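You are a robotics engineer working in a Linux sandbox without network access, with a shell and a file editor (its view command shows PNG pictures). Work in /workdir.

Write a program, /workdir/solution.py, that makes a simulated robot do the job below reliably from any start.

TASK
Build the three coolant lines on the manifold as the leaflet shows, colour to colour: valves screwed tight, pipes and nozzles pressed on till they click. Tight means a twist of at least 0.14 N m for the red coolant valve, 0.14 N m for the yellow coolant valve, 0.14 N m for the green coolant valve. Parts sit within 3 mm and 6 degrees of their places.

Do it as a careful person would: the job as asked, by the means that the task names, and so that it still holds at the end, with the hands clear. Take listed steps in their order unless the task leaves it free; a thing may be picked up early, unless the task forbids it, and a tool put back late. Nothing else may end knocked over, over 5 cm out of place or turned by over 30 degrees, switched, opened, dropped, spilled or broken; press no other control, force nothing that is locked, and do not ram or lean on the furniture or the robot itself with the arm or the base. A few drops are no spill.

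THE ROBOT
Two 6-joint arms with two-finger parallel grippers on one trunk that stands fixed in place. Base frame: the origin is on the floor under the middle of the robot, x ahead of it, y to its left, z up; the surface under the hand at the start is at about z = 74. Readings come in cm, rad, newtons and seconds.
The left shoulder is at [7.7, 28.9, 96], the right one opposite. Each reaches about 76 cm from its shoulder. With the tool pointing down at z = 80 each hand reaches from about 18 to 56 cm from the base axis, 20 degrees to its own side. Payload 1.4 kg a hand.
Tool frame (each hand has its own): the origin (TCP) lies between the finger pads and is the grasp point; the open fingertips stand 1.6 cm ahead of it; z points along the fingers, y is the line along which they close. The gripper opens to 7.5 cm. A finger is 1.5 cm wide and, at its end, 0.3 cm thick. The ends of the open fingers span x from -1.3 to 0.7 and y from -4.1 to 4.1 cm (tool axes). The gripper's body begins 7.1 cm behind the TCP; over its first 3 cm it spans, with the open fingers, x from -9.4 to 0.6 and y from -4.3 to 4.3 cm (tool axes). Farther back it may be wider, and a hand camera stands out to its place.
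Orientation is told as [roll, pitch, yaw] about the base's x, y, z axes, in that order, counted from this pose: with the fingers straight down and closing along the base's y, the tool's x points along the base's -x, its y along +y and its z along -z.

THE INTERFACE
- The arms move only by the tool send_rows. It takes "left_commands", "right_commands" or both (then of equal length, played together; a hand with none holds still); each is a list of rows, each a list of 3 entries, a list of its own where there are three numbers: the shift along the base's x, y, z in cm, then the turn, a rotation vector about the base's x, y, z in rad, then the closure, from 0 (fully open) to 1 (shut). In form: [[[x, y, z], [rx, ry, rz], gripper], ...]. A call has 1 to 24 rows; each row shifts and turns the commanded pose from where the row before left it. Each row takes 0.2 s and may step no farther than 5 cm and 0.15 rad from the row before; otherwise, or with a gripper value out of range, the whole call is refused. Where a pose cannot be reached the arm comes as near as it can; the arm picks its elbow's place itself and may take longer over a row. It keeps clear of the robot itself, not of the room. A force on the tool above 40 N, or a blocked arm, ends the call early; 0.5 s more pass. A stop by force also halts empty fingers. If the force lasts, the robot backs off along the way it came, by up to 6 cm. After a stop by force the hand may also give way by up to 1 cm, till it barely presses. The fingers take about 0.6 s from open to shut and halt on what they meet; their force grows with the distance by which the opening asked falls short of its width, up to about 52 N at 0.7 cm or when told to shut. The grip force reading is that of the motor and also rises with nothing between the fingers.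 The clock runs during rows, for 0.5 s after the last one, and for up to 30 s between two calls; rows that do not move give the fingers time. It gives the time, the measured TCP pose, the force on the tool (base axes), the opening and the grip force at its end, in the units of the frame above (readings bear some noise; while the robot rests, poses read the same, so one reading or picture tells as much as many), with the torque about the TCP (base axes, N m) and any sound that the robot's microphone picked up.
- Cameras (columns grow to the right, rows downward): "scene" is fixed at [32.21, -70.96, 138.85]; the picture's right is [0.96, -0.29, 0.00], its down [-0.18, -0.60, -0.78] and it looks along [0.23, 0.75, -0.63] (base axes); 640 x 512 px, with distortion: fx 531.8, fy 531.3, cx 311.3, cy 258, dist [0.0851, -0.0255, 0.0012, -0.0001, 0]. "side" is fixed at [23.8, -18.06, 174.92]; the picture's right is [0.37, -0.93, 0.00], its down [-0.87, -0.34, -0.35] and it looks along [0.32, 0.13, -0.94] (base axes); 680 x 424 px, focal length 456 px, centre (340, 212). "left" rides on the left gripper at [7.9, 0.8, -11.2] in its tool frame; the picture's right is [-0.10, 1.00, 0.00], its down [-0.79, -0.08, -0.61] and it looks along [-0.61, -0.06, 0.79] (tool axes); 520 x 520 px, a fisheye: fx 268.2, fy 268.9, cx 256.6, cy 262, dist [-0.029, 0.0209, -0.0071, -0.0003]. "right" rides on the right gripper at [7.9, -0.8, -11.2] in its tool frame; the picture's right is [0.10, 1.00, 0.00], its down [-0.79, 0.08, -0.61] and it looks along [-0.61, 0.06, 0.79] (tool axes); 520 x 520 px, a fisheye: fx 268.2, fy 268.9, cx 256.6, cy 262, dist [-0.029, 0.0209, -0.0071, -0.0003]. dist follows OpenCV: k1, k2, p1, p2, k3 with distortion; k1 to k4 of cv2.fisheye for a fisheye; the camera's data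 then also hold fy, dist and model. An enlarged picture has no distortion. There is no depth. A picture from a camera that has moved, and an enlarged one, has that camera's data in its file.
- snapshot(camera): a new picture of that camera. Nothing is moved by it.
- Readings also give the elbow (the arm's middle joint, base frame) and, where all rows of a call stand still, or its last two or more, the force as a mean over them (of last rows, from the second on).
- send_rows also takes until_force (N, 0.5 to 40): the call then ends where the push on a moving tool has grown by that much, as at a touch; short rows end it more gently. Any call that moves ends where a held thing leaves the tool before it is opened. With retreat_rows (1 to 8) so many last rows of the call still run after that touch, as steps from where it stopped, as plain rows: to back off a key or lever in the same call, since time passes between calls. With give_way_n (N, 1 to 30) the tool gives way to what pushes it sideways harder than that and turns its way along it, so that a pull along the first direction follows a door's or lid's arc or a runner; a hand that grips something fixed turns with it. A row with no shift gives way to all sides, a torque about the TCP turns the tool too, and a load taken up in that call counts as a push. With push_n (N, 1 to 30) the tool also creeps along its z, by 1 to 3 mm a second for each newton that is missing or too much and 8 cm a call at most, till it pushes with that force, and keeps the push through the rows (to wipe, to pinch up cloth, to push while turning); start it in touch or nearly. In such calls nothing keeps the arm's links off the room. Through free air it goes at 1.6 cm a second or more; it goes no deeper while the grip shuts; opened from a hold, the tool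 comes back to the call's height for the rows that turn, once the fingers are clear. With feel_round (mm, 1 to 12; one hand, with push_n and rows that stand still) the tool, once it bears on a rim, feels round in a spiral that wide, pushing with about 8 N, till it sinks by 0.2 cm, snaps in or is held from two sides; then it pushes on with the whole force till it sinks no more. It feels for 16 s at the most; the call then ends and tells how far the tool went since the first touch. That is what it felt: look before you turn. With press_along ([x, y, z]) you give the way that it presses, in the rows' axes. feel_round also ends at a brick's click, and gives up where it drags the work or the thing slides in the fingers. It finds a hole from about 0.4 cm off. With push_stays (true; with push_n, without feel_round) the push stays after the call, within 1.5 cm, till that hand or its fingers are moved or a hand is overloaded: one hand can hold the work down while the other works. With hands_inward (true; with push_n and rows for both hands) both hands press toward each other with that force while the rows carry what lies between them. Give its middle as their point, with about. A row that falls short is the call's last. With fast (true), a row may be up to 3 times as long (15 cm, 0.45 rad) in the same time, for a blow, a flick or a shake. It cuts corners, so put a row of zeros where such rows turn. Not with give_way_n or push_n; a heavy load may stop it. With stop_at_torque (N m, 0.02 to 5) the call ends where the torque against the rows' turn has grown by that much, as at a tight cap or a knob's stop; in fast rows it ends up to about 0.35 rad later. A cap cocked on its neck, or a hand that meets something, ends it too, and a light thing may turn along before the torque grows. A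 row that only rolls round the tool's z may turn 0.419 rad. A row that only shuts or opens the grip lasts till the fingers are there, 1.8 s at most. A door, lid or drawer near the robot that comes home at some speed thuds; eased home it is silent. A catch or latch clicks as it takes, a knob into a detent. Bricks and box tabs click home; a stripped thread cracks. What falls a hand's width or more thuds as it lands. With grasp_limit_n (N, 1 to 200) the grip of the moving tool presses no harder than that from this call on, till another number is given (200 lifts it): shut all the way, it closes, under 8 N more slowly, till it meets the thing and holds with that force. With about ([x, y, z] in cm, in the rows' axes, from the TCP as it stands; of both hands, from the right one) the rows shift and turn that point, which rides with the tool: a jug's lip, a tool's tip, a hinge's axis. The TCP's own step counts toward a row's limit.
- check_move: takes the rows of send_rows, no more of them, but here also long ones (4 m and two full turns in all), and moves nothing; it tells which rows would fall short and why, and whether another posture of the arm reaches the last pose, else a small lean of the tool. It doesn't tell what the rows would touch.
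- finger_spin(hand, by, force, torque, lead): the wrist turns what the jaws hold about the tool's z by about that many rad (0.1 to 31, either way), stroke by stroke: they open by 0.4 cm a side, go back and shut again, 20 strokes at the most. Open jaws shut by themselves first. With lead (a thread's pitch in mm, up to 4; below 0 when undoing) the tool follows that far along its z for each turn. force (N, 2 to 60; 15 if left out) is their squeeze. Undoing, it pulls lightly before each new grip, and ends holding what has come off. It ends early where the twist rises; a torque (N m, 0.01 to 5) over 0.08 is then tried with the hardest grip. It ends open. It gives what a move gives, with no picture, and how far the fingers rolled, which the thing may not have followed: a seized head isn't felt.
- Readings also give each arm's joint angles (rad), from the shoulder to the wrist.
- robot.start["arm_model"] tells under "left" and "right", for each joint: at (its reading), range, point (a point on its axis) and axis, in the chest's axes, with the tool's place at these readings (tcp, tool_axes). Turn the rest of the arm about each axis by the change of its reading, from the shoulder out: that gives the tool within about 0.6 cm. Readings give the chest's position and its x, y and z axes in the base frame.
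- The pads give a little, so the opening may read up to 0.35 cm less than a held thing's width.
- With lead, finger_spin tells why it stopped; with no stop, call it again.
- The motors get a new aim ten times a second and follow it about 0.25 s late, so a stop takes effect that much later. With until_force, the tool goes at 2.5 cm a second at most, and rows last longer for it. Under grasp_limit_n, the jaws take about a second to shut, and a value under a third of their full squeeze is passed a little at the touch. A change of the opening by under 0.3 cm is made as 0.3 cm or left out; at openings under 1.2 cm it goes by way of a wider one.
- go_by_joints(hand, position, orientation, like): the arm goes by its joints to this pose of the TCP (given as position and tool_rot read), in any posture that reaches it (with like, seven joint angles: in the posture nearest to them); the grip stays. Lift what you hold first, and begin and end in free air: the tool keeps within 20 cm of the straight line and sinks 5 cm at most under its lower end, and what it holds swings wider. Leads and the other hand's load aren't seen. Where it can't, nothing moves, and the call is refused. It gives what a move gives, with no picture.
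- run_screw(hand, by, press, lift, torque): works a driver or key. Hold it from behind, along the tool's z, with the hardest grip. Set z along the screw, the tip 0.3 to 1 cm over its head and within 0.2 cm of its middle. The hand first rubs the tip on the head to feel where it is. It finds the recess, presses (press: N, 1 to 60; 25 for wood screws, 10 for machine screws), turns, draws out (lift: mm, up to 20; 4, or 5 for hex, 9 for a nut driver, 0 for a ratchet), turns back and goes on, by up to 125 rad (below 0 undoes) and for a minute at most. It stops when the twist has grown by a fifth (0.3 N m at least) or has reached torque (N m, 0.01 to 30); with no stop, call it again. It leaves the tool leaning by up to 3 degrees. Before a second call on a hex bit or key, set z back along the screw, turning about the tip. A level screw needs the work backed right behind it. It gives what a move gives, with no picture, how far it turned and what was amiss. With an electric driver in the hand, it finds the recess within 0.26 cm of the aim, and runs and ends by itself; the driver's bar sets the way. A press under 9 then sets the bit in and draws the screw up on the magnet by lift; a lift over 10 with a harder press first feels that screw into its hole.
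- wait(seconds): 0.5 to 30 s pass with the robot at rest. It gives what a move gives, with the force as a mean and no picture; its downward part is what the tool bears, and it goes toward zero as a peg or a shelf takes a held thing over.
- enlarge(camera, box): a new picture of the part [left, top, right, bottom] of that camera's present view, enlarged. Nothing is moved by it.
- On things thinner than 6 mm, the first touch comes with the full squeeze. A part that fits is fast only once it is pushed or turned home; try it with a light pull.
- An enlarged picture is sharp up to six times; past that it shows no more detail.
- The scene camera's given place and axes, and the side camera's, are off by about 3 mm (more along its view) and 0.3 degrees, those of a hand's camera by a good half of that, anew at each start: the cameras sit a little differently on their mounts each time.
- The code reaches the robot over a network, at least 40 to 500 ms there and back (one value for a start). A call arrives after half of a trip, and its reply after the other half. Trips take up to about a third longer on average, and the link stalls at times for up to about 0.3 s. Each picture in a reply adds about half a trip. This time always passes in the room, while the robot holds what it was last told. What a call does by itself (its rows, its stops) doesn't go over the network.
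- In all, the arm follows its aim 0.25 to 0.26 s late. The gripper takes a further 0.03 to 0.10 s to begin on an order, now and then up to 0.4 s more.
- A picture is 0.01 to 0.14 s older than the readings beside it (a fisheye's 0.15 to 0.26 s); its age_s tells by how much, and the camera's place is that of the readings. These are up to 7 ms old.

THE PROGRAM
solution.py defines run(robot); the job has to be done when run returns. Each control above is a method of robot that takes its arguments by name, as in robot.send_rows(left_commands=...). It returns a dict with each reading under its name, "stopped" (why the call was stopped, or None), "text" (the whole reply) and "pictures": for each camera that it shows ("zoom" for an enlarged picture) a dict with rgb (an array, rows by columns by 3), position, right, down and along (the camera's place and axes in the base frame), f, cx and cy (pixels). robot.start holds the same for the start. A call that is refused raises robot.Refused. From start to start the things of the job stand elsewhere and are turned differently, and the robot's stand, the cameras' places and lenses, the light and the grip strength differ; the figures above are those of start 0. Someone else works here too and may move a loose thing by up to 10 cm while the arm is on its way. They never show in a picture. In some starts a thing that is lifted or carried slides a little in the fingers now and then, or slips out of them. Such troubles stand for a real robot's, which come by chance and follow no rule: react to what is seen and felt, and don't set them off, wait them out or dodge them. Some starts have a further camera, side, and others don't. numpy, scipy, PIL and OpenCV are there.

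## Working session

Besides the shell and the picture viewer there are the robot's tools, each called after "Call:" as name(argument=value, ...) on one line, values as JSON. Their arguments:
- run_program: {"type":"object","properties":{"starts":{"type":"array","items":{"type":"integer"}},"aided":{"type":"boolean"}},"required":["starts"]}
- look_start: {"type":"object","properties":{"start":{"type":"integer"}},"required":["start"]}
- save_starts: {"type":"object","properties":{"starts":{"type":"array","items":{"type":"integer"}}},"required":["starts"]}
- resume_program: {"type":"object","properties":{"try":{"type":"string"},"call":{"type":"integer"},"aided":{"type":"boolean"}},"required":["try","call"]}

Start 0 reads:
time_s: 0.0
left_position: [31.57, 10.98, 97.3]
left_tool_rot: [-0.02, -0.005, 0.002]
left_contact_force: [0.8, -0.3, 0.1]
left_ft_torque: [0.01, 0.02, 0.03]
left_grip_width: 7.5
left_grasp_force: 0.0
left_joint angles: [0.559, 0.304, 0.0, 1.501, 1.321, 1.557, 0.56]
left_elbow: [14.39, 24.7, 121.2]
right_position: [31.49, -11.58, 97.18]
right_tool_rot: [0.0, -0.014, 0.005]
right_contact_force: [-0.4, -0.9, 0.9]
right_ft_torque: [-0.01, 0.01, 0.03]
right_grip_width: 7.5
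right_grasp_force: 0.1
right_joint angles: [0.557, 0.293, 0.0, 1.517, 1.319, 1.578, 0.552]
right_elbow: [14.2, -24.91, 121.3]
chest position: [-0.0, -0.01, 96.0]
chest axes: [[1.0, -0.0004, 0.0], [0.0004, 1.0, 0.0], [0.0, 0.0, 1.0]]
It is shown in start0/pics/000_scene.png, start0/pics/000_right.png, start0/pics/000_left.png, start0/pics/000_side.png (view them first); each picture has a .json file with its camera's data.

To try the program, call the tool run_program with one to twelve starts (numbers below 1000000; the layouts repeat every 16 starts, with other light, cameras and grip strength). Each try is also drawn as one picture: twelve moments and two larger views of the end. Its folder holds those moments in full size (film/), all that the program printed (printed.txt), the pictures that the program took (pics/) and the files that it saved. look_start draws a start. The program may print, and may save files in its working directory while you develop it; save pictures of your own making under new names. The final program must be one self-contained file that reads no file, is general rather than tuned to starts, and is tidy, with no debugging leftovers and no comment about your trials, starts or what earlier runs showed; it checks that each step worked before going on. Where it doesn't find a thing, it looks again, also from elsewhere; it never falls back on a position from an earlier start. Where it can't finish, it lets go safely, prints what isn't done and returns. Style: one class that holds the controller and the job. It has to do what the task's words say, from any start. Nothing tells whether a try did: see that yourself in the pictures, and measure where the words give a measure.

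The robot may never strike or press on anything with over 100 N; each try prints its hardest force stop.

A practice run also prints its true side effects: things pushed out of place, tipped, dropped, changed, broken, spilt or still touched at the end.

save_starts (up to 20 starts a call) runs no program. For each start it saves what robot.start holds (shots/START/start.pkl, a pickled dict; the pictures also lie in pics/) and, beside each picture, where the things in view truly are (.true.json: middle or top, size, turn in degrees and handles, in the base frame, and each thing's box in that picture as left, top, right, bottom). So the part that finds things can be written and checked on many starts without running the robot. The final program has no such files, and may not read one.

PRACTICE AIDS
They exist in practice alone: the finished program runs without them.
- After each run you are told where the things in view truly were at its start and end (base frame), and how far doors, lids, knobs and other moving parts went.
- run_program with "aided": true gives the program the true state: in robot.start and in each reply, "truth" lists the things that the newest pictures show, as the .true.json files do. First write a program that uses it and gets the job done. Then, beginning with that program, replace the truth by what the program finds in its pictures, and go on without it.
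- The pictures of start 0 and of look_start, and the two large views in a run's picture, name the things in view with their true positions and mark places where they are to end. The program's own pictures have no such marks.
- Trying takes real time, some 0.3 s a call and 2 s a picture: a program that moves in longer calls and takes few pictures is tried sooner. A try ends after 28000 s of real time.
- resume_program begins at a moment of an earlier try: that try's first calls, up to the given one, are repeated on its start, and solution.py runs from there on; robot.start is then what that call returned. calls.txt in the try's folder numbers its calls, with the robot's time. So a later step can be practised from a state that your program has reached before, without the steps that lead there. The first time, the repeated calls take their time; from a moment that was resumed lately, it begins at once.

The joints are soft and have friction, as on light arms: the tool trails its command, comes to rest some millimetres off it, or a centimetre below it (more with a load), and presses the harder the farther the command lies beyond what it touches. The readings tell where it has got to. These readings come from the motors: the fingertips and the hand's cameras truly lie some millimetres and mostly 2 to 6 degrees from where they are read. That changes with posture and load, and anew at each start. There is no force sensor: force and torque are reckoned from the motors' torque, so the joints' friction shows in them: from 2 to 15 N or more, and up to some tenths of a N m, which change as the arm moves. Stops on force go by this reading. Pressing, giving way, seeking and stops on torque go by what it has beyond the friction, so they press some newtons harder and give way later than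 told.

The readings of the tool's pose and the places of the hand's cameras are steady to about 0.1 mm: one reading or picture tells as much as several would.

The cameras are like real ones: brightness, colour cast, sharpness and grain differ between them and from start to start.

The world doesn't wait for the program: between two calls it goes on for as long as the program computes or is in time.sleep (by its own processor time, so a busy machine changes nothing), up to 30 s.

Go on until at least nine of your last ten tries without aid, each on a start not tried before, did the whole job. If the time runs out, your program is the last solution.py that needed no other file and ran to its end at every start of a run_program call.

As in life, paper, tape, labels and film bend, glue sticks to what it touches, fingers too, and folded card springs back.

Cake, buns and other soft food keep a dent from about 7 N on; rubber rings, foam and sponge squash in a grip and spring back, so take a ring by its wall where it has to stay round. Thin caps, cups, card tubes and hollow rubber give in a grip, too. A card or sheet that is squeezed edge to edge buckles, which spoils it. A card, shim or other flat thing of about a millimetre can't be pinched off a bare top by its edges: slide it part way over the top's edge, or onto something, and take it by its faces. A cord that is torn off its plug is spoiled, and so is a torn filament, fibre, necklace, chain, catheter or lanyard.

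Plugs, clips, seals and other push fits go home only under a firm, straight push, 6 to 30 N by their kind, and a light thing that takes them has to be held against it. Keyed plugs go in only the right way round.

```bash
cd /workdir; ls -laR . | head -50; for f in start0/pics/*.json; do echo $f; cat $f; echo; done; nproc; free -g; python3 -c "import cv2, scipy, numpy; print(cv2.__version__, scipy.__version__, numpy.__version__)"; pip list 2>/dev/null
```

```text
.:
total 16
drwxr-xr-x  4 agent agent 4096 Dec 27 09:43 .
drwxr-xr-x 22 root  root  4096 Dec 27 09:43 ..
drwxr-xr-x  2 agent agent 4096 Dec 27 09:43 pics
drwxr-xr-x  3 agent agent 4096 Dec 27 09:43 start0

./pics:
total 8
drwxr-xr-x 2 agent agent 4096 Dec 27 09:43 .
drwxr-xr-x 4 agent agent 4096 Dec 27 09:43 ..

./start0:
total 12
drwxr-xr-x 3 agent agent 4096 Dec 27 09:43 .
drwxr-xr-x 4 agent agent 4096 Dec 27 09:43 ..
drwxr-xr-x 2 agent agent 4096 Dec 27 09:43 pics

./start0/pics:
total 1592
drwxr-xr-x 2 agent agent   4096 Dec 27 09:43 .
drwxr-xr-x 3 agent agent   4096 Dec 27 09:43 ..
-rw-r--r-- 1 agent agent    272 Jan  1  1970 000_left.json
-rw-r--r-- 1 agent agent 295136 Jan  1  1970 000_left.png
-rw-r--r-- 1 agent agent    274 Jan  1  1970 000_right.json
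-rw-r--r-- 1 agent agent 395572 Jan  1  1970 000_right.png
-rw-r--r-- 1 agent agent    275 Jan  1  1970 000_scene.json
-rw-r--r-- 1 agent agent 522950 Jan  1  1970 000_scene.png
-rw-r--r-- 1 agent agent    191 Jan  1  1970 000_side.json
-rw-r--r-- 1 agent agent 381601 Jan  1  1970 000_side.png
start0/pics/000_left.json
{"position": [23.6, 12.0, 108.36], "right": [0.0946, 0.9953, -0.0191], "down": [0.7851, -0.0628, 0.6161], "along": [0.612, -0.0733, -0.7874], "f": 268.2, "cx": 256.6, "cy": 262.0, "fy": 268.9, "dist": [-0.029, 0.0209, -0.0071, -0.0003], "model": "fisheye", "age_s": 0.212}
start0/pics/000_right.json
{"position": [23.4, -12.39, 108.38], "right": [-0.1043, 0.9945, -0.0016], "down": [0.7793, 0.0828, 0.6212], "along": [0.6179, 0.0635, -0.7837], "f": 268.2, "cx": 256.6, "cy": 262.0, "fy": 268.9, "dist": [-0.029, 0.0209, -0.0071, -0.0003], "model": "fisheye", "age_s": 0.164}
start0/pics/000_scene.json
{"position": [32.21, -70.96, 138.85], "right": [0.9566, -0.2913, 0.0], "down": [-0.1827, -0.5999, -0.7789], "along": [0.2269, 0.7451, -0.6271], "f": 531.8, "cx": 311.3, "cy": 258.0, "fy": 531.3, "dist": [0.0851, -0.0255, 0.0012, -0.0001, 0], "model": "radial", "age_s": 0.02}
start0/pics/000_side.json
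{"position": [23.8, -18.06, 174.92], "right": [0.368, -0.9298, 0.0], "down": [-0.8717, -0.345, -0.348], "along": [0.3236, 0.128, -0.9375], "f": 456.0, "cx": 340.0, "cy": 212.0, "age_s": 0.05}
2
               total        used        free      shared  buff/cache   available
Mem:               3           0           3           0           0           3
Swap:              0           0           0
4.12.0 1.16.1 2.3.5
```

View /workdir/start0/pics/000_scene.png

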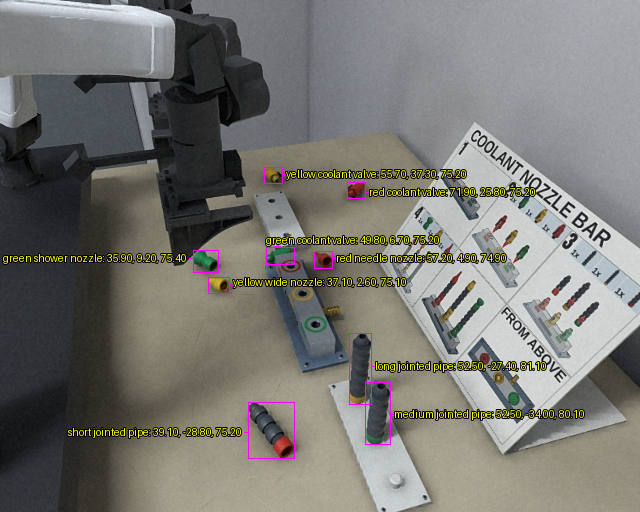

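View /workdir/start0/pics/000_right.png

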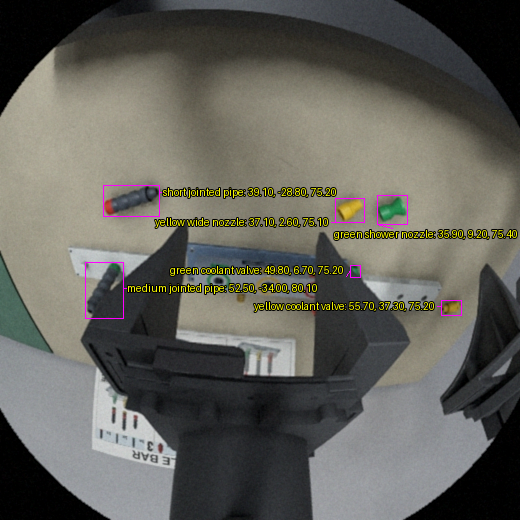

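View /workdir/start0/pics/000_left.png

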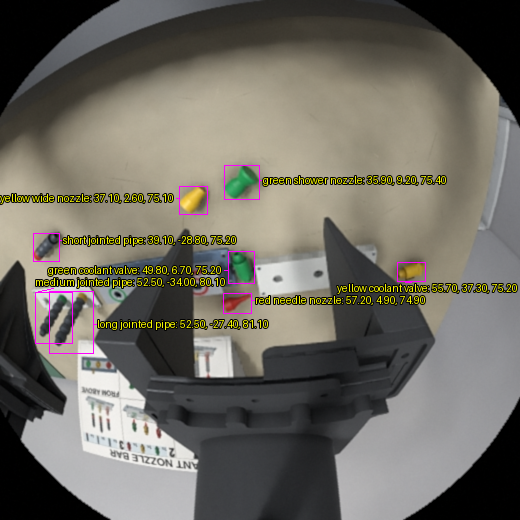

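View /workdir/start0/pics/000_side.png

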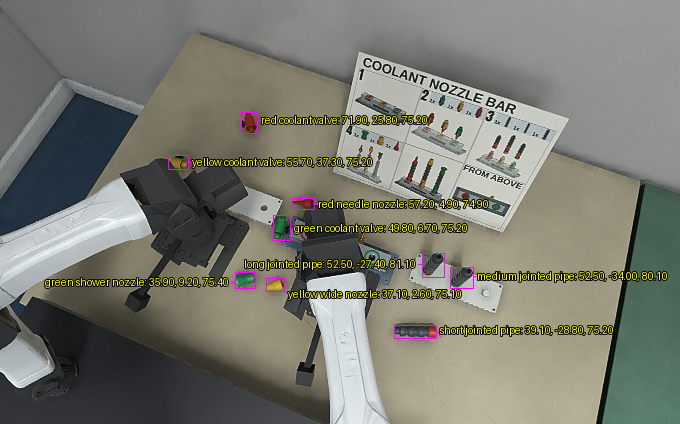

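Call:
save_starts(starts=[0,1,2,3,4,5,6,7,8,9,10,11,12,13,14,15])

```text
shots/0: start.pkl, pics/000_scene.true.json, pics/000_right.true.json, pics/000_left.true.json, pics/000_side.true.json
shots/1: start.pkl, pics/000_scene.true.json, pics/000_right.true.json, pics/000_left.true.json, pics/000_side.true.json
shots/2: start.pkl, pics/000_scene.true.json, pics/000_right.true.json, pics/000_left.true.json, pics/000_side.true.json
shots/3: start.pkl, pics/000_scene.true.json, pics/000_right.true.json, pics/000_left.true.json, pics/000_side.true.json
shots/4: start.pkl, pics/000_scene.true.json, pics/000_right.true.json, pics/000_left.true.json, pics/000_side.true.json
shots/5: start.pkl, pics/000_scene.true.json, pics/000_right.true.json, pics/000_left.true.json, pics/000_side.true.json
shots/6: start.pkl, pics/000_scene.true.json, pics/000_right.true.json, pics/000_left.true.json, pics/000_side.true.json
shots/7: start.pkl, pics/000_scene.true.json, pics/000_right.true.json, pics/000_left.true.json, pics/000_side.true.json
shots/8: start.pkl, pics/000_scene.true.json, pics/000_right.true.json, pics/000_left.true.json, pics/000_side.true.json
shots/9: start.pkl, pics/000_scene.true.json, pics/000_right.true.json, pics/000_left.true.json, pics/000_side.true.json
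shots/10: start.pkl, pics/000_scene.true.json, pics/000_right.true.json, pics/000_left.true.json, pics/000_side.true.json
shots/11: start.pkl, pics/000_scene.true.json, pics/000_right.true.json, pics/000_left.true.json, pics/000_side.true.json
shots/12: start.pkl, pics/000_scene.true.json, pics/000_right.true.json, pics/000_left.true.json, pics/000_side.true.json
shots/13: start.pkl, pics/000_scene.true.json, pics/000_right.true.json, pics/000_left.true.json, pics/000_side.true.json
shots/14: start.pkl, pics/000_scene.true.json, pics/000_right.true.json, pics/000_left.true.json, pics/000_side.true.json
shots/15: start.pkl, pics/000_scene.true.json, pics/000_right.true.json, pics/000_left.true.json, pics/000_side.true.json
```

```bash
cd /workdir; ls shots/0 shots/0/pics; cat shots/0/pics/000_scene.true.json; echo; python3 -c "
import pickle
d=pickle.load(open('shots/0/start.pkl','rb'))
for k,v in d.items():
    if k=='pictures':
        for c,p in v.items():
            print(c,{a:(b if a!='rgb' else b.shape) for a,b in p.items()})
    else: print(k,':',v)
"
```

```text
shots/0:
pics
start.pkl

shots/0/pics:
000_left.json
000_left.png
000_left.true.json
000_right.json
000_right.png
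000_right.true.json
000_scene.json
000_scene.png
000_scene.true.json
000_side.json
000_side.png
000_side.true.json
{"time_s": 0.0, "things": [{"name": "red coolant valve", "centre": [71.9, 25.8, 75.2], "size": [2.4, 3.4, 5.6], "yaw": 127.0, "tilt": 90, "foot_top_z": [73.9, 76.5], "box": [347, 182, 365, 198]}, {"name": "short jointed pipe", "centre": [39.1, -28.8, 75.2], "size": [2.4, 2.4, 8.7], "yaw": -160.0, "tilt": 90, "foot_top_z": [73.6, 76.7], "box": [248, 402, 294, 458]}, {"name": "red needle nozzle", "centre": [57.2, 4.9, 74.9], "size": [2.4, 2.4, 5.0], "yaw": 101.0, "tilt": 104, "foot_top_z": [73.1, 76.7], "box": [314, 251, 332, 268]}, {"name": "yellow coolant valve", "centre": [55.7, 37.3, 75.2], "size": [2.4, 3.4, 5.6], "yaw": 11.0, "tilt": 90, "foot_top_z": [73.9, 76.5], "box": [264, 167, 282, 183]}, {"name": "long jointed pipe", "centre": [52.5, -27.4, 81.1], "size": [2.4, 2.4, 12.7], "yaw": -90.0, "tilt": 0, "foot_top_z": [74.8, 87.5], "box": [349, 333, 371, 404]}, {"name": "yellow wide nozzle", "centre": [37.1, 2.6, 75.1], "size": [2.4, 2.4, 3.4], "yaw": 126.0, "tilt": 102, "foot_top_z": [73.6, 76.6], "box": [208, 277, 229, 293]}, {"name": "green coolant valve", "centre": [49.8, 6.7, 75.2], "size": [2.4, 3.4, 5.6], "yaw": -82.0, "tilt": 90, "foot_top_z": [73.9, 76.5], "box": [266, 247, 294, 264]}, {"name": "medium jointed pipe", "centre": [52.5, -34.0, 80.1], "size": [2.4, 2.4, 10.7], "yaw": -90.0, "tilt": 0, "foot_top_z": [74.8, 85.5], "box": [365, 382, 390, 444]}, {"name": "green shower nozzle", "centre": [35.9, 9.2, 75.4], "size": [3.0, 3.0, 3.8], "yaw": -53.0, "tilt": 85, "foot_top_z": [73.7, 77.0], "box": [193, 250, 218, 272]}]}
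stopped : None
text : time_s: 0.0
left_position: [31.57, 10.98, 97.3]
left_tool_rot: [-0.02, -0.005, 0.002]
left_contact_force: [0.8, -0.3, 0.1]
left_ft_torque: [0.01, 0.02, 0.03]
left_grip_width: 7.5
left_grasp_force: 0.0
left_joint angles: [0.559, 0.304, 0.0, 1.501, 1.321, 1.557, 0.56]
left_elbow: [14.39, 24.7, 121.2]
right_position: [31.49, -11.58, 97.18]
right_tool_rot: [0.0, -0.014, 0.005]
right_contact_force: [-0.4, -0.9, 0.9]
right_ft_torque: [-0.01, 0.01, 0.03]
right_grip_width: 7.5
right_grasp_force: 0.1
right_joint angles: [0.557, 0.293, 0.0, 1.517, 1.319, 1.578, 0.552]
right_elbow: [14.2, -24.91, 121.3]
chest position: [-0.0, -0.01, 96.0]
chest axes: [[1.0, -0.0004, 0.0], [0.0004, 1.0, 0.0], [0.0, 0.0, 1.0]]
time_s : 0.0
left_position : [31.57, 10.98, 97.3]
left_tool_rot : [-0.02, -0.005, 0.002]
left_contact_force : [0.8, -0.3, 0.1]
left_ft_torque : [0.01, 0.02, 0.03]
left_grip_width : 7.5
left_grasp_force : 0.0
left_joint angles : [0.559, 0.304, 0.0, 1.501, 1.321, 1.557, 0.56]
left_elbow : [14.39, 24.7, 121.2]
right_position : [31.49, -11.58, 97.18]
right_tool_rot : [0.0, -0.014, 0.005]
right_contact_force : [-0.4, -0.9, 0.9]
right_ft_torque : [-0.01, 0.01, 0.03]
right_grip_width : 7.5
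right_grasp_force : 0.1
right_joint angles : [0.557, 0.293, 0.0, 1.517, 1.319, 1.578, 0.552]
right_elbow : [14.2, -24.91, 121.3]
chest position : [-0.0, -0.01, 96.0]
chest axes : [[1.0, -0.0004, 0.0], [0.0004, 1.0, 0.0], [0.0, 0.0, 1.0]]
scene {'position': array([ 32.21, -70.96, 138.85]), 'right': array([ 0.9566, -0.2913,  0.    ]), 'down': array([-0.1827, -0.5999, -0.7789]), 'along': array([ 0.2269,  0.7451, -0.6271]), 'f': 531.8, 'cx': 311.3, 'cy': 258.0, 'fy': 531.3, 'dist': array([ 0.0851, -0.0255,  0.0012, -0.0001,  0.    ]), 'model': 'radial', 'age_s': 0.02, 'rgb': (512, 640, 3)}
right {'position': array([ 23.4 , -12.39, 108.38]), 'right': array([-0.1043,  0.9945, -0.0016]), 'down': array([0.7793, 0.0828, 0.6212]), 'along': array([ 0.6179,  0.0635, -0.7837]), 'f': 268.2, 'cx': 256.6, 'cy': 262.0, 'fy': 268.9, 'dist': array([-0.029 ,  0.0209, -0.0071, -0.0003]), 'model': 'fisheye', 'age_s': 0.164, 'rgb': (520, 520, 3)}
left {'position': array([ 23.6 ,  12.  , 108.36]), 'right': array([ 0.0946,  0.9953, -0.0191]), 'down': array([ 0.7851, -0.0628,  0.6161]), 'along': array([ 0.612 , -0.0733, -0.7874]), 'f': 268.2, 'cx': 256.6, 'cy': 262.0, 'fy': 268.9, 'dist': array([-0.029 ,  0.0209, -0.0071, -0.0003]), 'model': 'fisheye', 'age_s': 0.212, 'rgb': (520, 520, 3)}
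side {'position': array([ 23.8 , -18.06, 174.92]), 'right': array([ 0.368 , -0.9298,  0.    ]), 'down': array([-0.8717, -0.345 , -0.348 ]), 'along': array([ 0.3236,  0.128 , -0.9375]), 'f': 456.0, 'cx': 340.0, 'cy': 212.0, 'age_s': 0.05, 'rgb': (424, 680, 3)}
arm_model : {'left': {'at': [0.55851, 0.30386, 0.0, 1.50116, 1.32209, 1.55683, 0.5599], 'range': [[-2.58309, 3.01942], [-1.53589, 2.05949], [0.0, 0.0], [0.03491, 3.05433], [-1.53589, 1.53589], [0.03491, 3.10669], [-2.05949, 2.05949]], 'point': [[6.0, 30.0, -4.09], [7.69, 28.94, 0.0], [7.69, 28.94, 0.0], [14.39, 24.75, 25.19], [35.78, 11.39, 25.34], [39.23, 9.24, 18.0], [35.89, 11.26, 14.41]], 'axis': [[0.0, 0.0, -1.0], [0.5299, 0.8481, 0.0], [0.0, 0.0, 0.0], [0.5299, 0.8481, 0.0], [0.5299, 0.8481, 0.0], [0.848, -0.5299, 0.0146], [-0.005, 0.0195, 0.9998]], 'slides': [False, False, False, False, False, False, False], 'tcp': [31.56, 11.0, 1.3], 'tool_axes': [[-1.0, -0.0014, -0.005], [-0.0013, 0.9998, -0.0195], [0.005, -0.0195, -0.9998]]}, 'right': {'at': [0.55676, 0.29391, 0.0, 1.51704, 1.31947, 1.57813, 0.551], 'range': [[-2.58309, 3.01942], [-1.53589, 2.05949], [0.0, 0.0], [0.03491, 3.05433], [-1.53589, 1.53589], [0.03491, 3.10669], [-2.05949, 2.05949]], 'point': [[6.0, -30.0, -4.09], [7.7, -28.94, 0.0], [7.7, -28.94, 0.0], [14.19, -24.9, 25.27], [35.6, -11.57, 25.27], [39.03, -9.44, 17.91], [35.72, -11.53, 14.34]], 'axis': [[0.0, 0.0, 1.0], [-0.5285, 0.849, 0.0], [0.0, 0.0, 0.0], [-0.5285, 0.849, 0.0], [-0.5285, 0.849, 0.0], [-0.8489, -0.5284, -0.0112], [0.0134, -0.0003, -0.9999]], 'slides': [False, False, False, False, False, False, False], 'tcp': [31.5, -11.56, 1.18], 'tool_axes': [[-0.9999, -0.0057, -0.0134], [-0.0057, 1.0, -0.0004], [0.0134, -0.0003, -0.9999]]}}
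```

```bash
cd /workdir; mkdir -p dev; cat > dev/mont.py <<'E'
import pickle, cv2, numpy as np, sys
def load(s): return pickle.load(open(f'/workdir/shots/{s}/start.pkl','rb'))
if __name__=='__main__':
  for g in range(4):
    ims=[]
    for s in range(g*4,g*4+4):
        d=load(s); im=d['pictures']['scene']['rgb'][:,:,::-1].copy()
        cv2.putText(im,str(s),(10,30),0,1,(0,0,255),2); ims.append(im)
        print(s,list(d['pictures']),d['pictures']['scene']['position'],d['pictures']['scene']['f'],im.shape,d['left_position'],d['right_position'], d['chest position'])
    cv2.imwrite(f'dev/m{g}.png',np.vstack([np.hstack(ims[:2]),np.hstack(ims[2:])]))
E
python3 dev/mont.py; python3 - <<'E'
import json,glob
for s in range(16):
    T={}
    for f in glob.glob(f'/workdir/shots/{s}/pics/*.true.json'):
        for t in json.load(open(f))['things']: T[t['name']]=t
    print('start',s)
    for n in sorted(T): t=T[n]; print('   ',n,t['centre'],t['size'],t['yaw'],t['tilt'])
E
```

```text
0 ['scene', 'right', 'left', 'side'] [ 32.21 -70.96 138.85] 531.8 (512, 640, 3) [31.57, 10.98, 97.3] [31.49, -11.58, 97.18] [-0.0, -0.01, 96.0]
1 ['scene', 'right', 'left', 'side'] [ 61.26  68.92 153.02] 547.1 (512, 640, 3) [25.1, 47.15, 101.74] [30.89, -13.32, 99.34] [-0.02, -0.02, 96.01]
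2 ['scene', 'right', 'left', 'side'] [ 57.13  57.03 148.57] 521.3 (512, 640, 3) [30.21, 13.94, 97.12] [25.47, -47.59, 102.41] [0.01, -0.01, 96.01]
3 ['scene', 'right', 'left', 'side'] [ 49.96  24.81 169.52] 427.9 (512, 640, 3) [27.03, -3.65, 97.4] [31.39, -46.0, 97.1] [-0.01, 0.02, 96.0]
4 ['scene', 'right', 'left', 'side'] [ 50.55 -81.41 163.57] 415.4 (512, 640, 3) [31.35, 12.13, 100.43] [25.39, -47.8, 101.94] [0.01, -0.01, 95.99]
5 ['scene', 'right', 'left', 'side'] [ 82.02 -75.15 134.03] 638.1 (512, 640, 3) [30.25, 13.88, 97.14] [26.82, -45.57, 101.68] [-0.01, 0.01, 96.01]
6 ['scene', 'right', 'left', 'side'] [ 20.15 -68.23 157.97] 607.9 (512, 640, 3) [28.25, 43.21, 98.99] [23.9, -48.9, 96.96] [-0.01, -0.02, 96.01]
7 ['scene', 'right', 'left', 'side'] [ 17.41  56.96 163.77] 430.2 (512, 640, 3) [24.47, 48.47, 96.96] [31.61, -11.19, 97.22] [-0.01, 0.01, 95.98]
8 ['scene', 'right', 'left', 'side'] [ 60.37  56.52 166.88] 474.1 (512, 640, 3) [30.41, 14.43, 97.13] [31.97, -10.25, 97.13] [0.0, -0.01, 96.01]
9 ['scene', 'right', 'left', 'side'] [  6.68  43.21 168.49] 460.5 (512, 640, 3) [26.84, 45.52, 100.24] [25.85, -47.33, 97.05] [0.0, 0.02, 95.99]
10 ['scene', 'right', 'left', 'side'] [ 51.81 -74.   146.63] 512.6 (512, 640, 3) [30.94, 13.26, 97.12] [30.1, -14.47, 97.18] [0.0, -0.01, 95.99]
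11 ['scene', 'right', 'left', 'side'] [  6.56 -41.26 171.34] 483.3 (512, 640, 3) [22.04, 50.54, 101.48] [29.03, -41.2, 96.45] [0.0, 0.01, 96.01]
12 ['scene', 'right', 'left', 'side'] [ 61.66  63.64 156.82] 474.6 (512, 640, 3) [34.42, 19.52, 97.17] [26.48, -46.01, 96.94] [0.01, -0.01, 95.99]
13 ['scene', 'right', 'left', 'side'] [ -1.3  -64.95 140.26] 584.4 (512, 640, 3) [30.94, 12.58, 97.18] [30.72, -13.2, 101.3] [-0.0, 0.01, 96.0]
14 ['scene', 'right', 'left', 'side'] [ 19.06  83.64 141.69] 664.6 (512, 640, 3) [30.63, 25.06, 101.53] [30.23, -38.47, 96.63] [-0.01, 0.01, 96.0]
15 ['scene', 'right', 'left', 'side'] [ 11.25 -49.03 169.73] 684.1 (512, 640, 3) [27.42, 44.81, 96.93] [24.97, -47.81, 97.01] [0.01, -0.01, 95.99]
start 0
    green coolant valve [49.8, 6.7, 75.2] [2.4, 3.4, 5.6] -82.0 90
    green shower nozzle [35.9, 9.2, 75.4] [3.0, 3.0, 3.8] -53.0 85
    long jointed pipe [52.5, -27.4, 81.1] [2.4, 2.4, 12.7] -90.0 0
    medium jointed pipe [52.5, -34.0, 80.1] [2.4, 2.4, 10.7] -90.0 0
    red coolant valve [71.9, 25.8, 75.2] [2.4, 3.4, 5.6] 127.0 90
    red needle nozzle [57.2, 4.9, 74.9] [2.4, 2.4, 5.0] 101.0 104
    short jointed pipe [39.1, -28.8, 75.2] [2.4, 2.4, 8.7] -160.0 90
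    yellow coolant valve [55.7, 37.3, 75.2] [2.4, 3.4, 5.6] 11.0 90
    yellow wide nozzle [37.1, 2.6, 75.1] [2.4, 2.4, 3.4] 126.0 102
start 1
    green coolant valve [36.7, 9.3, 75.2] [2.4, 3.4, 5.6] -12.0 90
    green shower nozzle [58.4, -0.1, 75.4] [3.0, 3.0, 3.8] -80.0 85
    long jointed pipe [52.5, -27.4, 81.1] [2.4, 2.4, 12.7] -90.0 0
    medium jointed pipe [52.5, -34.0, 80.1] [2.4, 2.4, 10.7] -90.0 0
    red coolant valve [68.0, 19.4, 75.2] [2.4, 3.4, 5.6] -136.0 90
    red needle nozzle [48.1, 26.3, 74.9] [2.4, 2.4, 5.0] 126.0 104
    short jointed pipe [31.3, -21.7, 75.2] [2.4, 2.4, 8.7] 72.0 90
    yellow coolant valve [60.4, -13.8, 75.2] [2.4, 3.4, 5.6] 179.0 90
    yellow wide nozzle [55.9, 30.4, 75.1] [2.4, 2.4, 3.4] 10.0 101
start 2
    green coolant valve [40.3, -2.2, 75.2] [2.4, 3.4, 5.6] 10.0 90
    green shower nozzle [61.2, 22.4, 75.4] [3.0, 3.0, 3.8] 179.0 85
    long jointed pipe [52.5, -27.4, 81.1] [2.4, 2.4, 12.7] -90.0 0
    medium jointed pipe [52.5, -34.0, 80.1] [2.4, 2.4, 10.7] -90.0 0
    red coolant valve [46.0, 13.0, 75.2] [2.4, 3.4, 5.6] 141.0 90
    red needle nozzle [57.5, -15.4, 74.9] [2.4, 2.4, 5.0] -58.0 104
    short jointed pipe [58.6, -22.0, 75.2] [2.4, 2.4, 8.7] -162.0 90
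    yellow coolant valve [52.7, 6.3, 75.6] [2.4, 3.4, 5.6] 133.0 110
    yellow wide nozzle [39.7, 20.0, 75.1] [2.4, 2.4, 3.4] -32.0 102
start 3
    green coolant valve [73.6, -37.7, 75.2] [2.4, 3.4, 5.6] -85.0 90
    green shower nozzle [35.3, -49.9, 75.4] [3.0, 3.0, 3.8] -88.0 85
    leaflet [52.1, -55.4, 87.3] [42.0, 19.3, 26.5] -134.0 0
    long jointed pipe [21.3, -53.0, 81.1] [2.4, 2.4, 12.7] -135.0 0
    medium jointed pipe [16.6, -57.6, 80.1] [2.4, 2.4, 10.7] -135.0 0
    red coolant valve [44.3, -27.6, 75.2] [2.4, 3.4, 5.6] -139.0 90
    red needle nozzle [48.1, 2.9, 74.9] [2.4, 2.4, 5.0] 111.0 104
    short jointed pipe [2.7, -53.1, 75.2] [2.4, 2.4, 8.7] -112.0 90
    yellow coolant valve [58.3, -23.6, 75.2] [2.4, 3.4, 5.6] -40.0 90
    yellow wide nozzle [42.4, -8.3, 75.1] [2.4, 2.4, 3.4] 145.0 102
start 4
    green coolant valve [54.9, 32.1, 75.2] [2.4, 3.4, 5.6] 31.0 90
    green shower nozzle [43.8, -11.7, 75.4] [3.0, 3.0, 3.8] 62.0 85
    long jointed pipe [52.5, -32.4, 81.1] [2.4, 2.4, 12.7] -90.0 0
    medium jointed pipe [52.5, -39.0, 80.1] [2.4, 2.4, 10.7] -90.0 0
    red coolant valve [71.9, 13.1, 75.2] [2.4, 3.4, 5.6] 18.0 90
    red needle nozzle [64.0, -6.8, 74.9] [2.4, 2.4, 5.0] 94.0 104
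    short jointed pipe [45.0, -58.7, 75.2] [2.4, 2.4, 8.7] 107.0 90
    yellow coolant valve [43.7, -25.2, 75.2] [2.4, 3.4, 5.6] 163.0 90
    yellow wide nozzle [55.6, -11.0, 75.1] [2.4, 2.4, 3.4] 177.0 102
start 5
    green coolant valve [46.6, 21.8, 75.2] [2.4, 3.4, 5.6] 54.0 90
    green shower nozzle [61.3, 19.5, 75.4] [3.0, 3.0, 3.8] -162.0 85
    long jointed pipe [52.5, -27.4, 81.1] [2.4, 2.4, 12.7] -90.0 0
    medium jointed pipe [52.5, -34.0, 80.1] [2.4, 2.4, 10.7] -90.0 0
    red coolant valve [52.7, 12.7, 77.5] [2.4, 3.4, 5.6] 162.0 0
    red needle nozzle [63.7, -8.0, 74.9] [2.4, 2.4, 5.0] 69.0 104
    short jointed pipe [61.7, -31.5, 75.2] [2.4, 2.4, 8.7] -148.0 90
    yellow coolant valve [39.8, 11.2, 75.2] [2.4, 3.4, 5.6] 149.0 90
    yellow wide nozzle [56.3, -8.8, 75.1] [2.4, 2.4, 3.4] -19.0 102
start 6
    green coolant valve [36.2, 15.5, 75.2] [2.4, 3.4, 5.6] 121.0 90
    green shower nozzle [46.6, -0.3, 75.4] [3.0, 3.0, 3.8] -131.0 85
    long jointed pipe [52.5, -37.4, 81.1] [2.4, 2.4, 12.7] -90.0 0
    medium jointed pipe [52.5, -44.0, 80.1] [2.4, 2.4, 10.7] -90.0 0
    red coolant valve [64.4, 19.3, 75.2] [2.4, 3.4, 5.6] -129.0 90
    red needle nozzle [57.2, -24.6, 74.9] [2.4, 2.4, 5.0] -6.0 104
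    short jointed pipe [58.9, -30.3, 75.2] [2.4, 2.4, 8.7] -55.0 90
    yellow coolant valve [43.7, -10.7, 75.5] [2.4, 3.4, 5.6] 169.0 90
    yellow wide nozzle [57.5, -19.1, 75.1] [2.4, 2.4, 3.4] -132.0 102
start 7
    green coolant valve [68.6, 17.7, 75.2] [2.4, 3.4, 5.6] -120.0 90
    green shower nozzle [58.5, 24.9, 75.4] [3.0, 3.0, 3.8] -128.0 85
    long jointed pipe [52.5, -27.4, 81.1] [2.4, 2.4, 12.7] -90.0 0
    medium jointed pipe [52.5, -34.0, 80.1] [2.4, 2.4, 10.7] -90.0 0
    red coolant valve [55.0, 7.3, 75.5] [2.4, 3.4, 5.6] 74.0 90
    red needle nozzle [34.9, 18.5, 74.9] [2.4, 2.4, 5.0] -122.0 104
    short jointed pipe [47.2, -31.1, 75.6] [2.4, 2.4, 8.7] 106.0 99
    yellow coolant valve [79.3, 23.5, 75.2] [2.4, 3.4, 5.6] -13.0 90
    yellow wide nozzle [68.0, 26.2, 75.1] [2.4, 2.4, 3.4] -76.0 102
start 8
    green coolant valve [75.9, 16.4, 75.2] [2.4, 3.4, 5.6] -11.0 90
    green shower nozzle [60.6, 14.9, 75.4] [3.0, 3.0, 3.8] -64.0 85
    long jointed pipe [52.5, -27.4, 81.1] [2.4, 2.4, 12.7] -90.0 0
    medium jointed pipe [52.5, -34.0, 80.1] [2.4, 2.4, 10.7] -90.0 0
    red coolant valve [52.0, 39.1, 75.2] [2.4, 3.4, 5.6] 16.0 90
    red needle nozzle [45.6, 7.2, 75.2] [2.4, 2.4, 5.0] -91.0 91
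    short jointed pipe [35.8, -29.1, 75.2] [2.4, 2.4, 8.7] 104.0 90
    yellow coolant valve [35.4, 8.0, 75.2] [2.4, 3.4, 5.6] 38.0 90
    yellow wide nozzle [57.0, -6.2, 75.1] [2.4, 2.4, 3.4] 22.0 102
start 9
    green coolant valve [43.9, -5.3, 75.1] [2.4, 3.4, 5.6] -146.0 94
    green shower nozzle [78.4, 19.1, 75.4] [3.0, 3.0, 3.8] 67.0 85
    long jointed pipe [52.5, -27.4, 81.1] [2.4, 2.4, 12.7] -90.0 0
    medium jointed pipe [52.5, -34.0, 80.1] [2.4, 2.4, 10.7] -90.0 0
    red coolant valve [48.3, 7.5, 75.5] [2.4, 3.4, 5.6] -80.0 94
    red needle nozzle [59.6, -0.8, 74.9] [2.4, 2.4, 5.0] -120.0 104
    short jointed pipe [56.1, -38.4, 75.9] [2.4, 2.4, 8.7] 4.0 105
    yellow coolant valve [44.7, -10.2, 75.2] [2.4, 3.4, 5.6] 8.0 90
    yellow wide nozzle [69.8, 13.4, 75.1] [2.4, 2.4, 3.4] 117.0 102
start 10
    green coolant valve [45.5, 16.6, 75.2] [2.4, 3.4, 5.6] 122.0 90
    green shower nozzle [57.2, -8.2, 75.4] [3.0, 3.0, 3.8] -115.0 85
    long jointed pipe [52.5, -27.4, 81.1] [2.4, 2.4, 12.7] -90.0 0
    medium jointed pipe [52.5, -34.0, 80.1] [2.4, 2.4, 10.7] -90.0 0
    red coolant valve [43.9, 2.5, 75.1] [2.4, 3.4, 5.6] -119.0 94
    red needle nozzle [48.0, 22.9, 74.9] [2.4, 2.4, 5.0] -127.0 104
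    short jointed pipe [38.8, -39.7, 75.2] [2.4, 2.4, 8.7] -47.0 90
    yellow coolant valve [63.4, -16.2, 75.2] [2.4, 3.4, 5.6] 160.0 90
    yellow wide nozzle [61.5, -1.5, 75.1] [2.4, 2.4, 3.4] 100.0 102
start 11
    green coolant valve [34.5, 22.3, 75.2] [2.4, 3.4, 5.6] -166.0 90
    green shower nozzle [43.9, 39.3, 75.4] [3.0, 3.0, 3.8] 110.0 85
    long jointed pipe [52.5, -22.4, 81.1] [2.4, 2.4, 12.7] -90.0 0
    medium jointed pipe [52.5, -29.0, 80.1] [2.4, 2.4, 10.7] -90.0 0
    red coolant valve [71.5, 30.4, 75.2] [2.4, 3.4, 5.6] -88.0 90
    red needle nozzle [43.2, 4.2, 74.9] [2.4, 2.4, 5.0] 67.0 104
    short jointed pipe [68.5, -34.2, 75.2] [2.4, 2.4, 8.7] 77.0 90
    yellow coolant valve [61.5, 1.1, 75.2] [2.4, 3.4, 5.6] 119.0 90
    yellow wide nozzle [63.0, 35.9, 75.1] [2.4, 2.4, 3.4] -139.0 102
start 12
    green coolant valve [62.4, 2.2, 75.2] [2.4, 3.4, 5.6] 132.0 90
    green shower nozzle [59.1, -15.4, 75.4] [3.0, 3.0, 3.8] 14.0 85
    long jointed pipe [52.5, -27.4, 81.1] [2.4, 2.4, 12.7] -90.0 0
    medium jointed pipe [52.5, -34.0, 80.1] [2.4, 2.4, 10.7] -90.0 0
    red coolant valve [47.3, 15.4, 75.5] [2.4, 3.4, 5.6] -23.0 90
    red needle nozzle [58.9, 36.0, 74.9] [2.4, 2.4, 5.0] -19.0 104
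    short jointed pipe [38.2, -35.5, 75.2] [2.4, 2.4, 8.7] 160.0 90
    yellow coolant valve [76.2, 13.9, 75.2] [2.4, 3.4, 5.6] 80.0 90
    yellow wide nozzle [40.0, 29.0, 75.1] [2.4, 2.4, 3.4] 119.0 102
start 13
    green coolant valve [47.7, 22.8, 75.5] [2.4, 3.4, 5.6] 169.0 94
    green shower nozzle [61.7, -15.8, 75.4] [3.0, 3.0, 3.8] 98.0 85
    long jointed pipe [52.5, -27.4, 81.1] [2.4, 2.4, 12.7] -90.0 0
    medium jointed pipe [52.5, -34.0, 80.1] [2.4, 2.4, 10.7] -90.0 0
    red coolant valve [54.0, 32.6, 75.2] [2.4, 3.4, 5.6] -147.0 90
    red needle nozzle [58.1, 3.2, 74.9] [2.4, 2.4, 5.0] 61.0 104
    short jointed pipe [42.9, -44.1, 75.2] [2.4, 2.4, 8.7] -52.0 90
    yellow coolant valve [77.4, 21.8, 75.2] [2.4, 3.4, 5.6] 176.0 90
    yellow wide nozzle [32.9, 7.5, 75.1] [2.4, 2.4, 3.4] 2.0 102
start 14
    green coolant valve [50.6, 40.5, 75.4] [2.4, 3.4, 5.6] 90.0 93
    green shower nozzle [57.4, 18.8, 75.4] [3.0, 3.0, 3.8] -126.0 85
    long jointed pipe [52.5, -17.4, 81.1] [2.4, 2.4, 12.7] -90.0 0
    medium jointed pipe [52.5, -24.0, 80.1] [2.4, 2.4, 10.7] -90.0 0
    red coolant valve [63.9, 44.7, 75.2] [2.4, 3.4, 5.6] -128.0 90
    red needle nozzle [42.6, 23.5, 74.9] [2.4, 2.4, 5.0] -122.0 104
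    short jointed pipe [32.6, -34.1, 75.2] [2.4, 2.4, 8.7] 134.0 90
    yellow coolant valve [69.0, 32.5, 75.2] [2.4, 3.4, 5.6] -21.0 90
    yellow wide nozzle [68.0, 24.9, 75.1] [2.4, 2.4, 3.4] -38.0 102
start 15
    green coolant valve [58.3, 24.4, 75.2] [2.4, 3.4, 5.6] 165.0 90
    green shower nozzle [56.8, -19.0, 75.3] [3.0, 3.0, 3.8] 32.0 85
    long jointed pipe [52.5, -27.4, 81.1] [2.4, 2.4, 12.7] -90.0 0
    medium jointed pipe [52.5, -34.0, 80.1] [2.4, 2.4, 10.7] -90.0 0
    red coolant valve [58.4, -8.5, 75.2] [2.4, 3.4, 5.6] -152.0 90
    red needle nozzle [57.2, 13.2, 74.9] [2.4, 2.4, 5.0] -103.0 104
    short jointed pipe [59.2, -28.1, 75.2] [2.4, 2.4, 8.7] -94.0 90
    yellow coolant valve [46.8, 16.9, 75.2] [2.4, 3.4, 5.6] -19.0 90
    yellow wide nozzle [45.6, 30.9, 75.1] [2.4, 2.4, 3.4] 92.0 102
```

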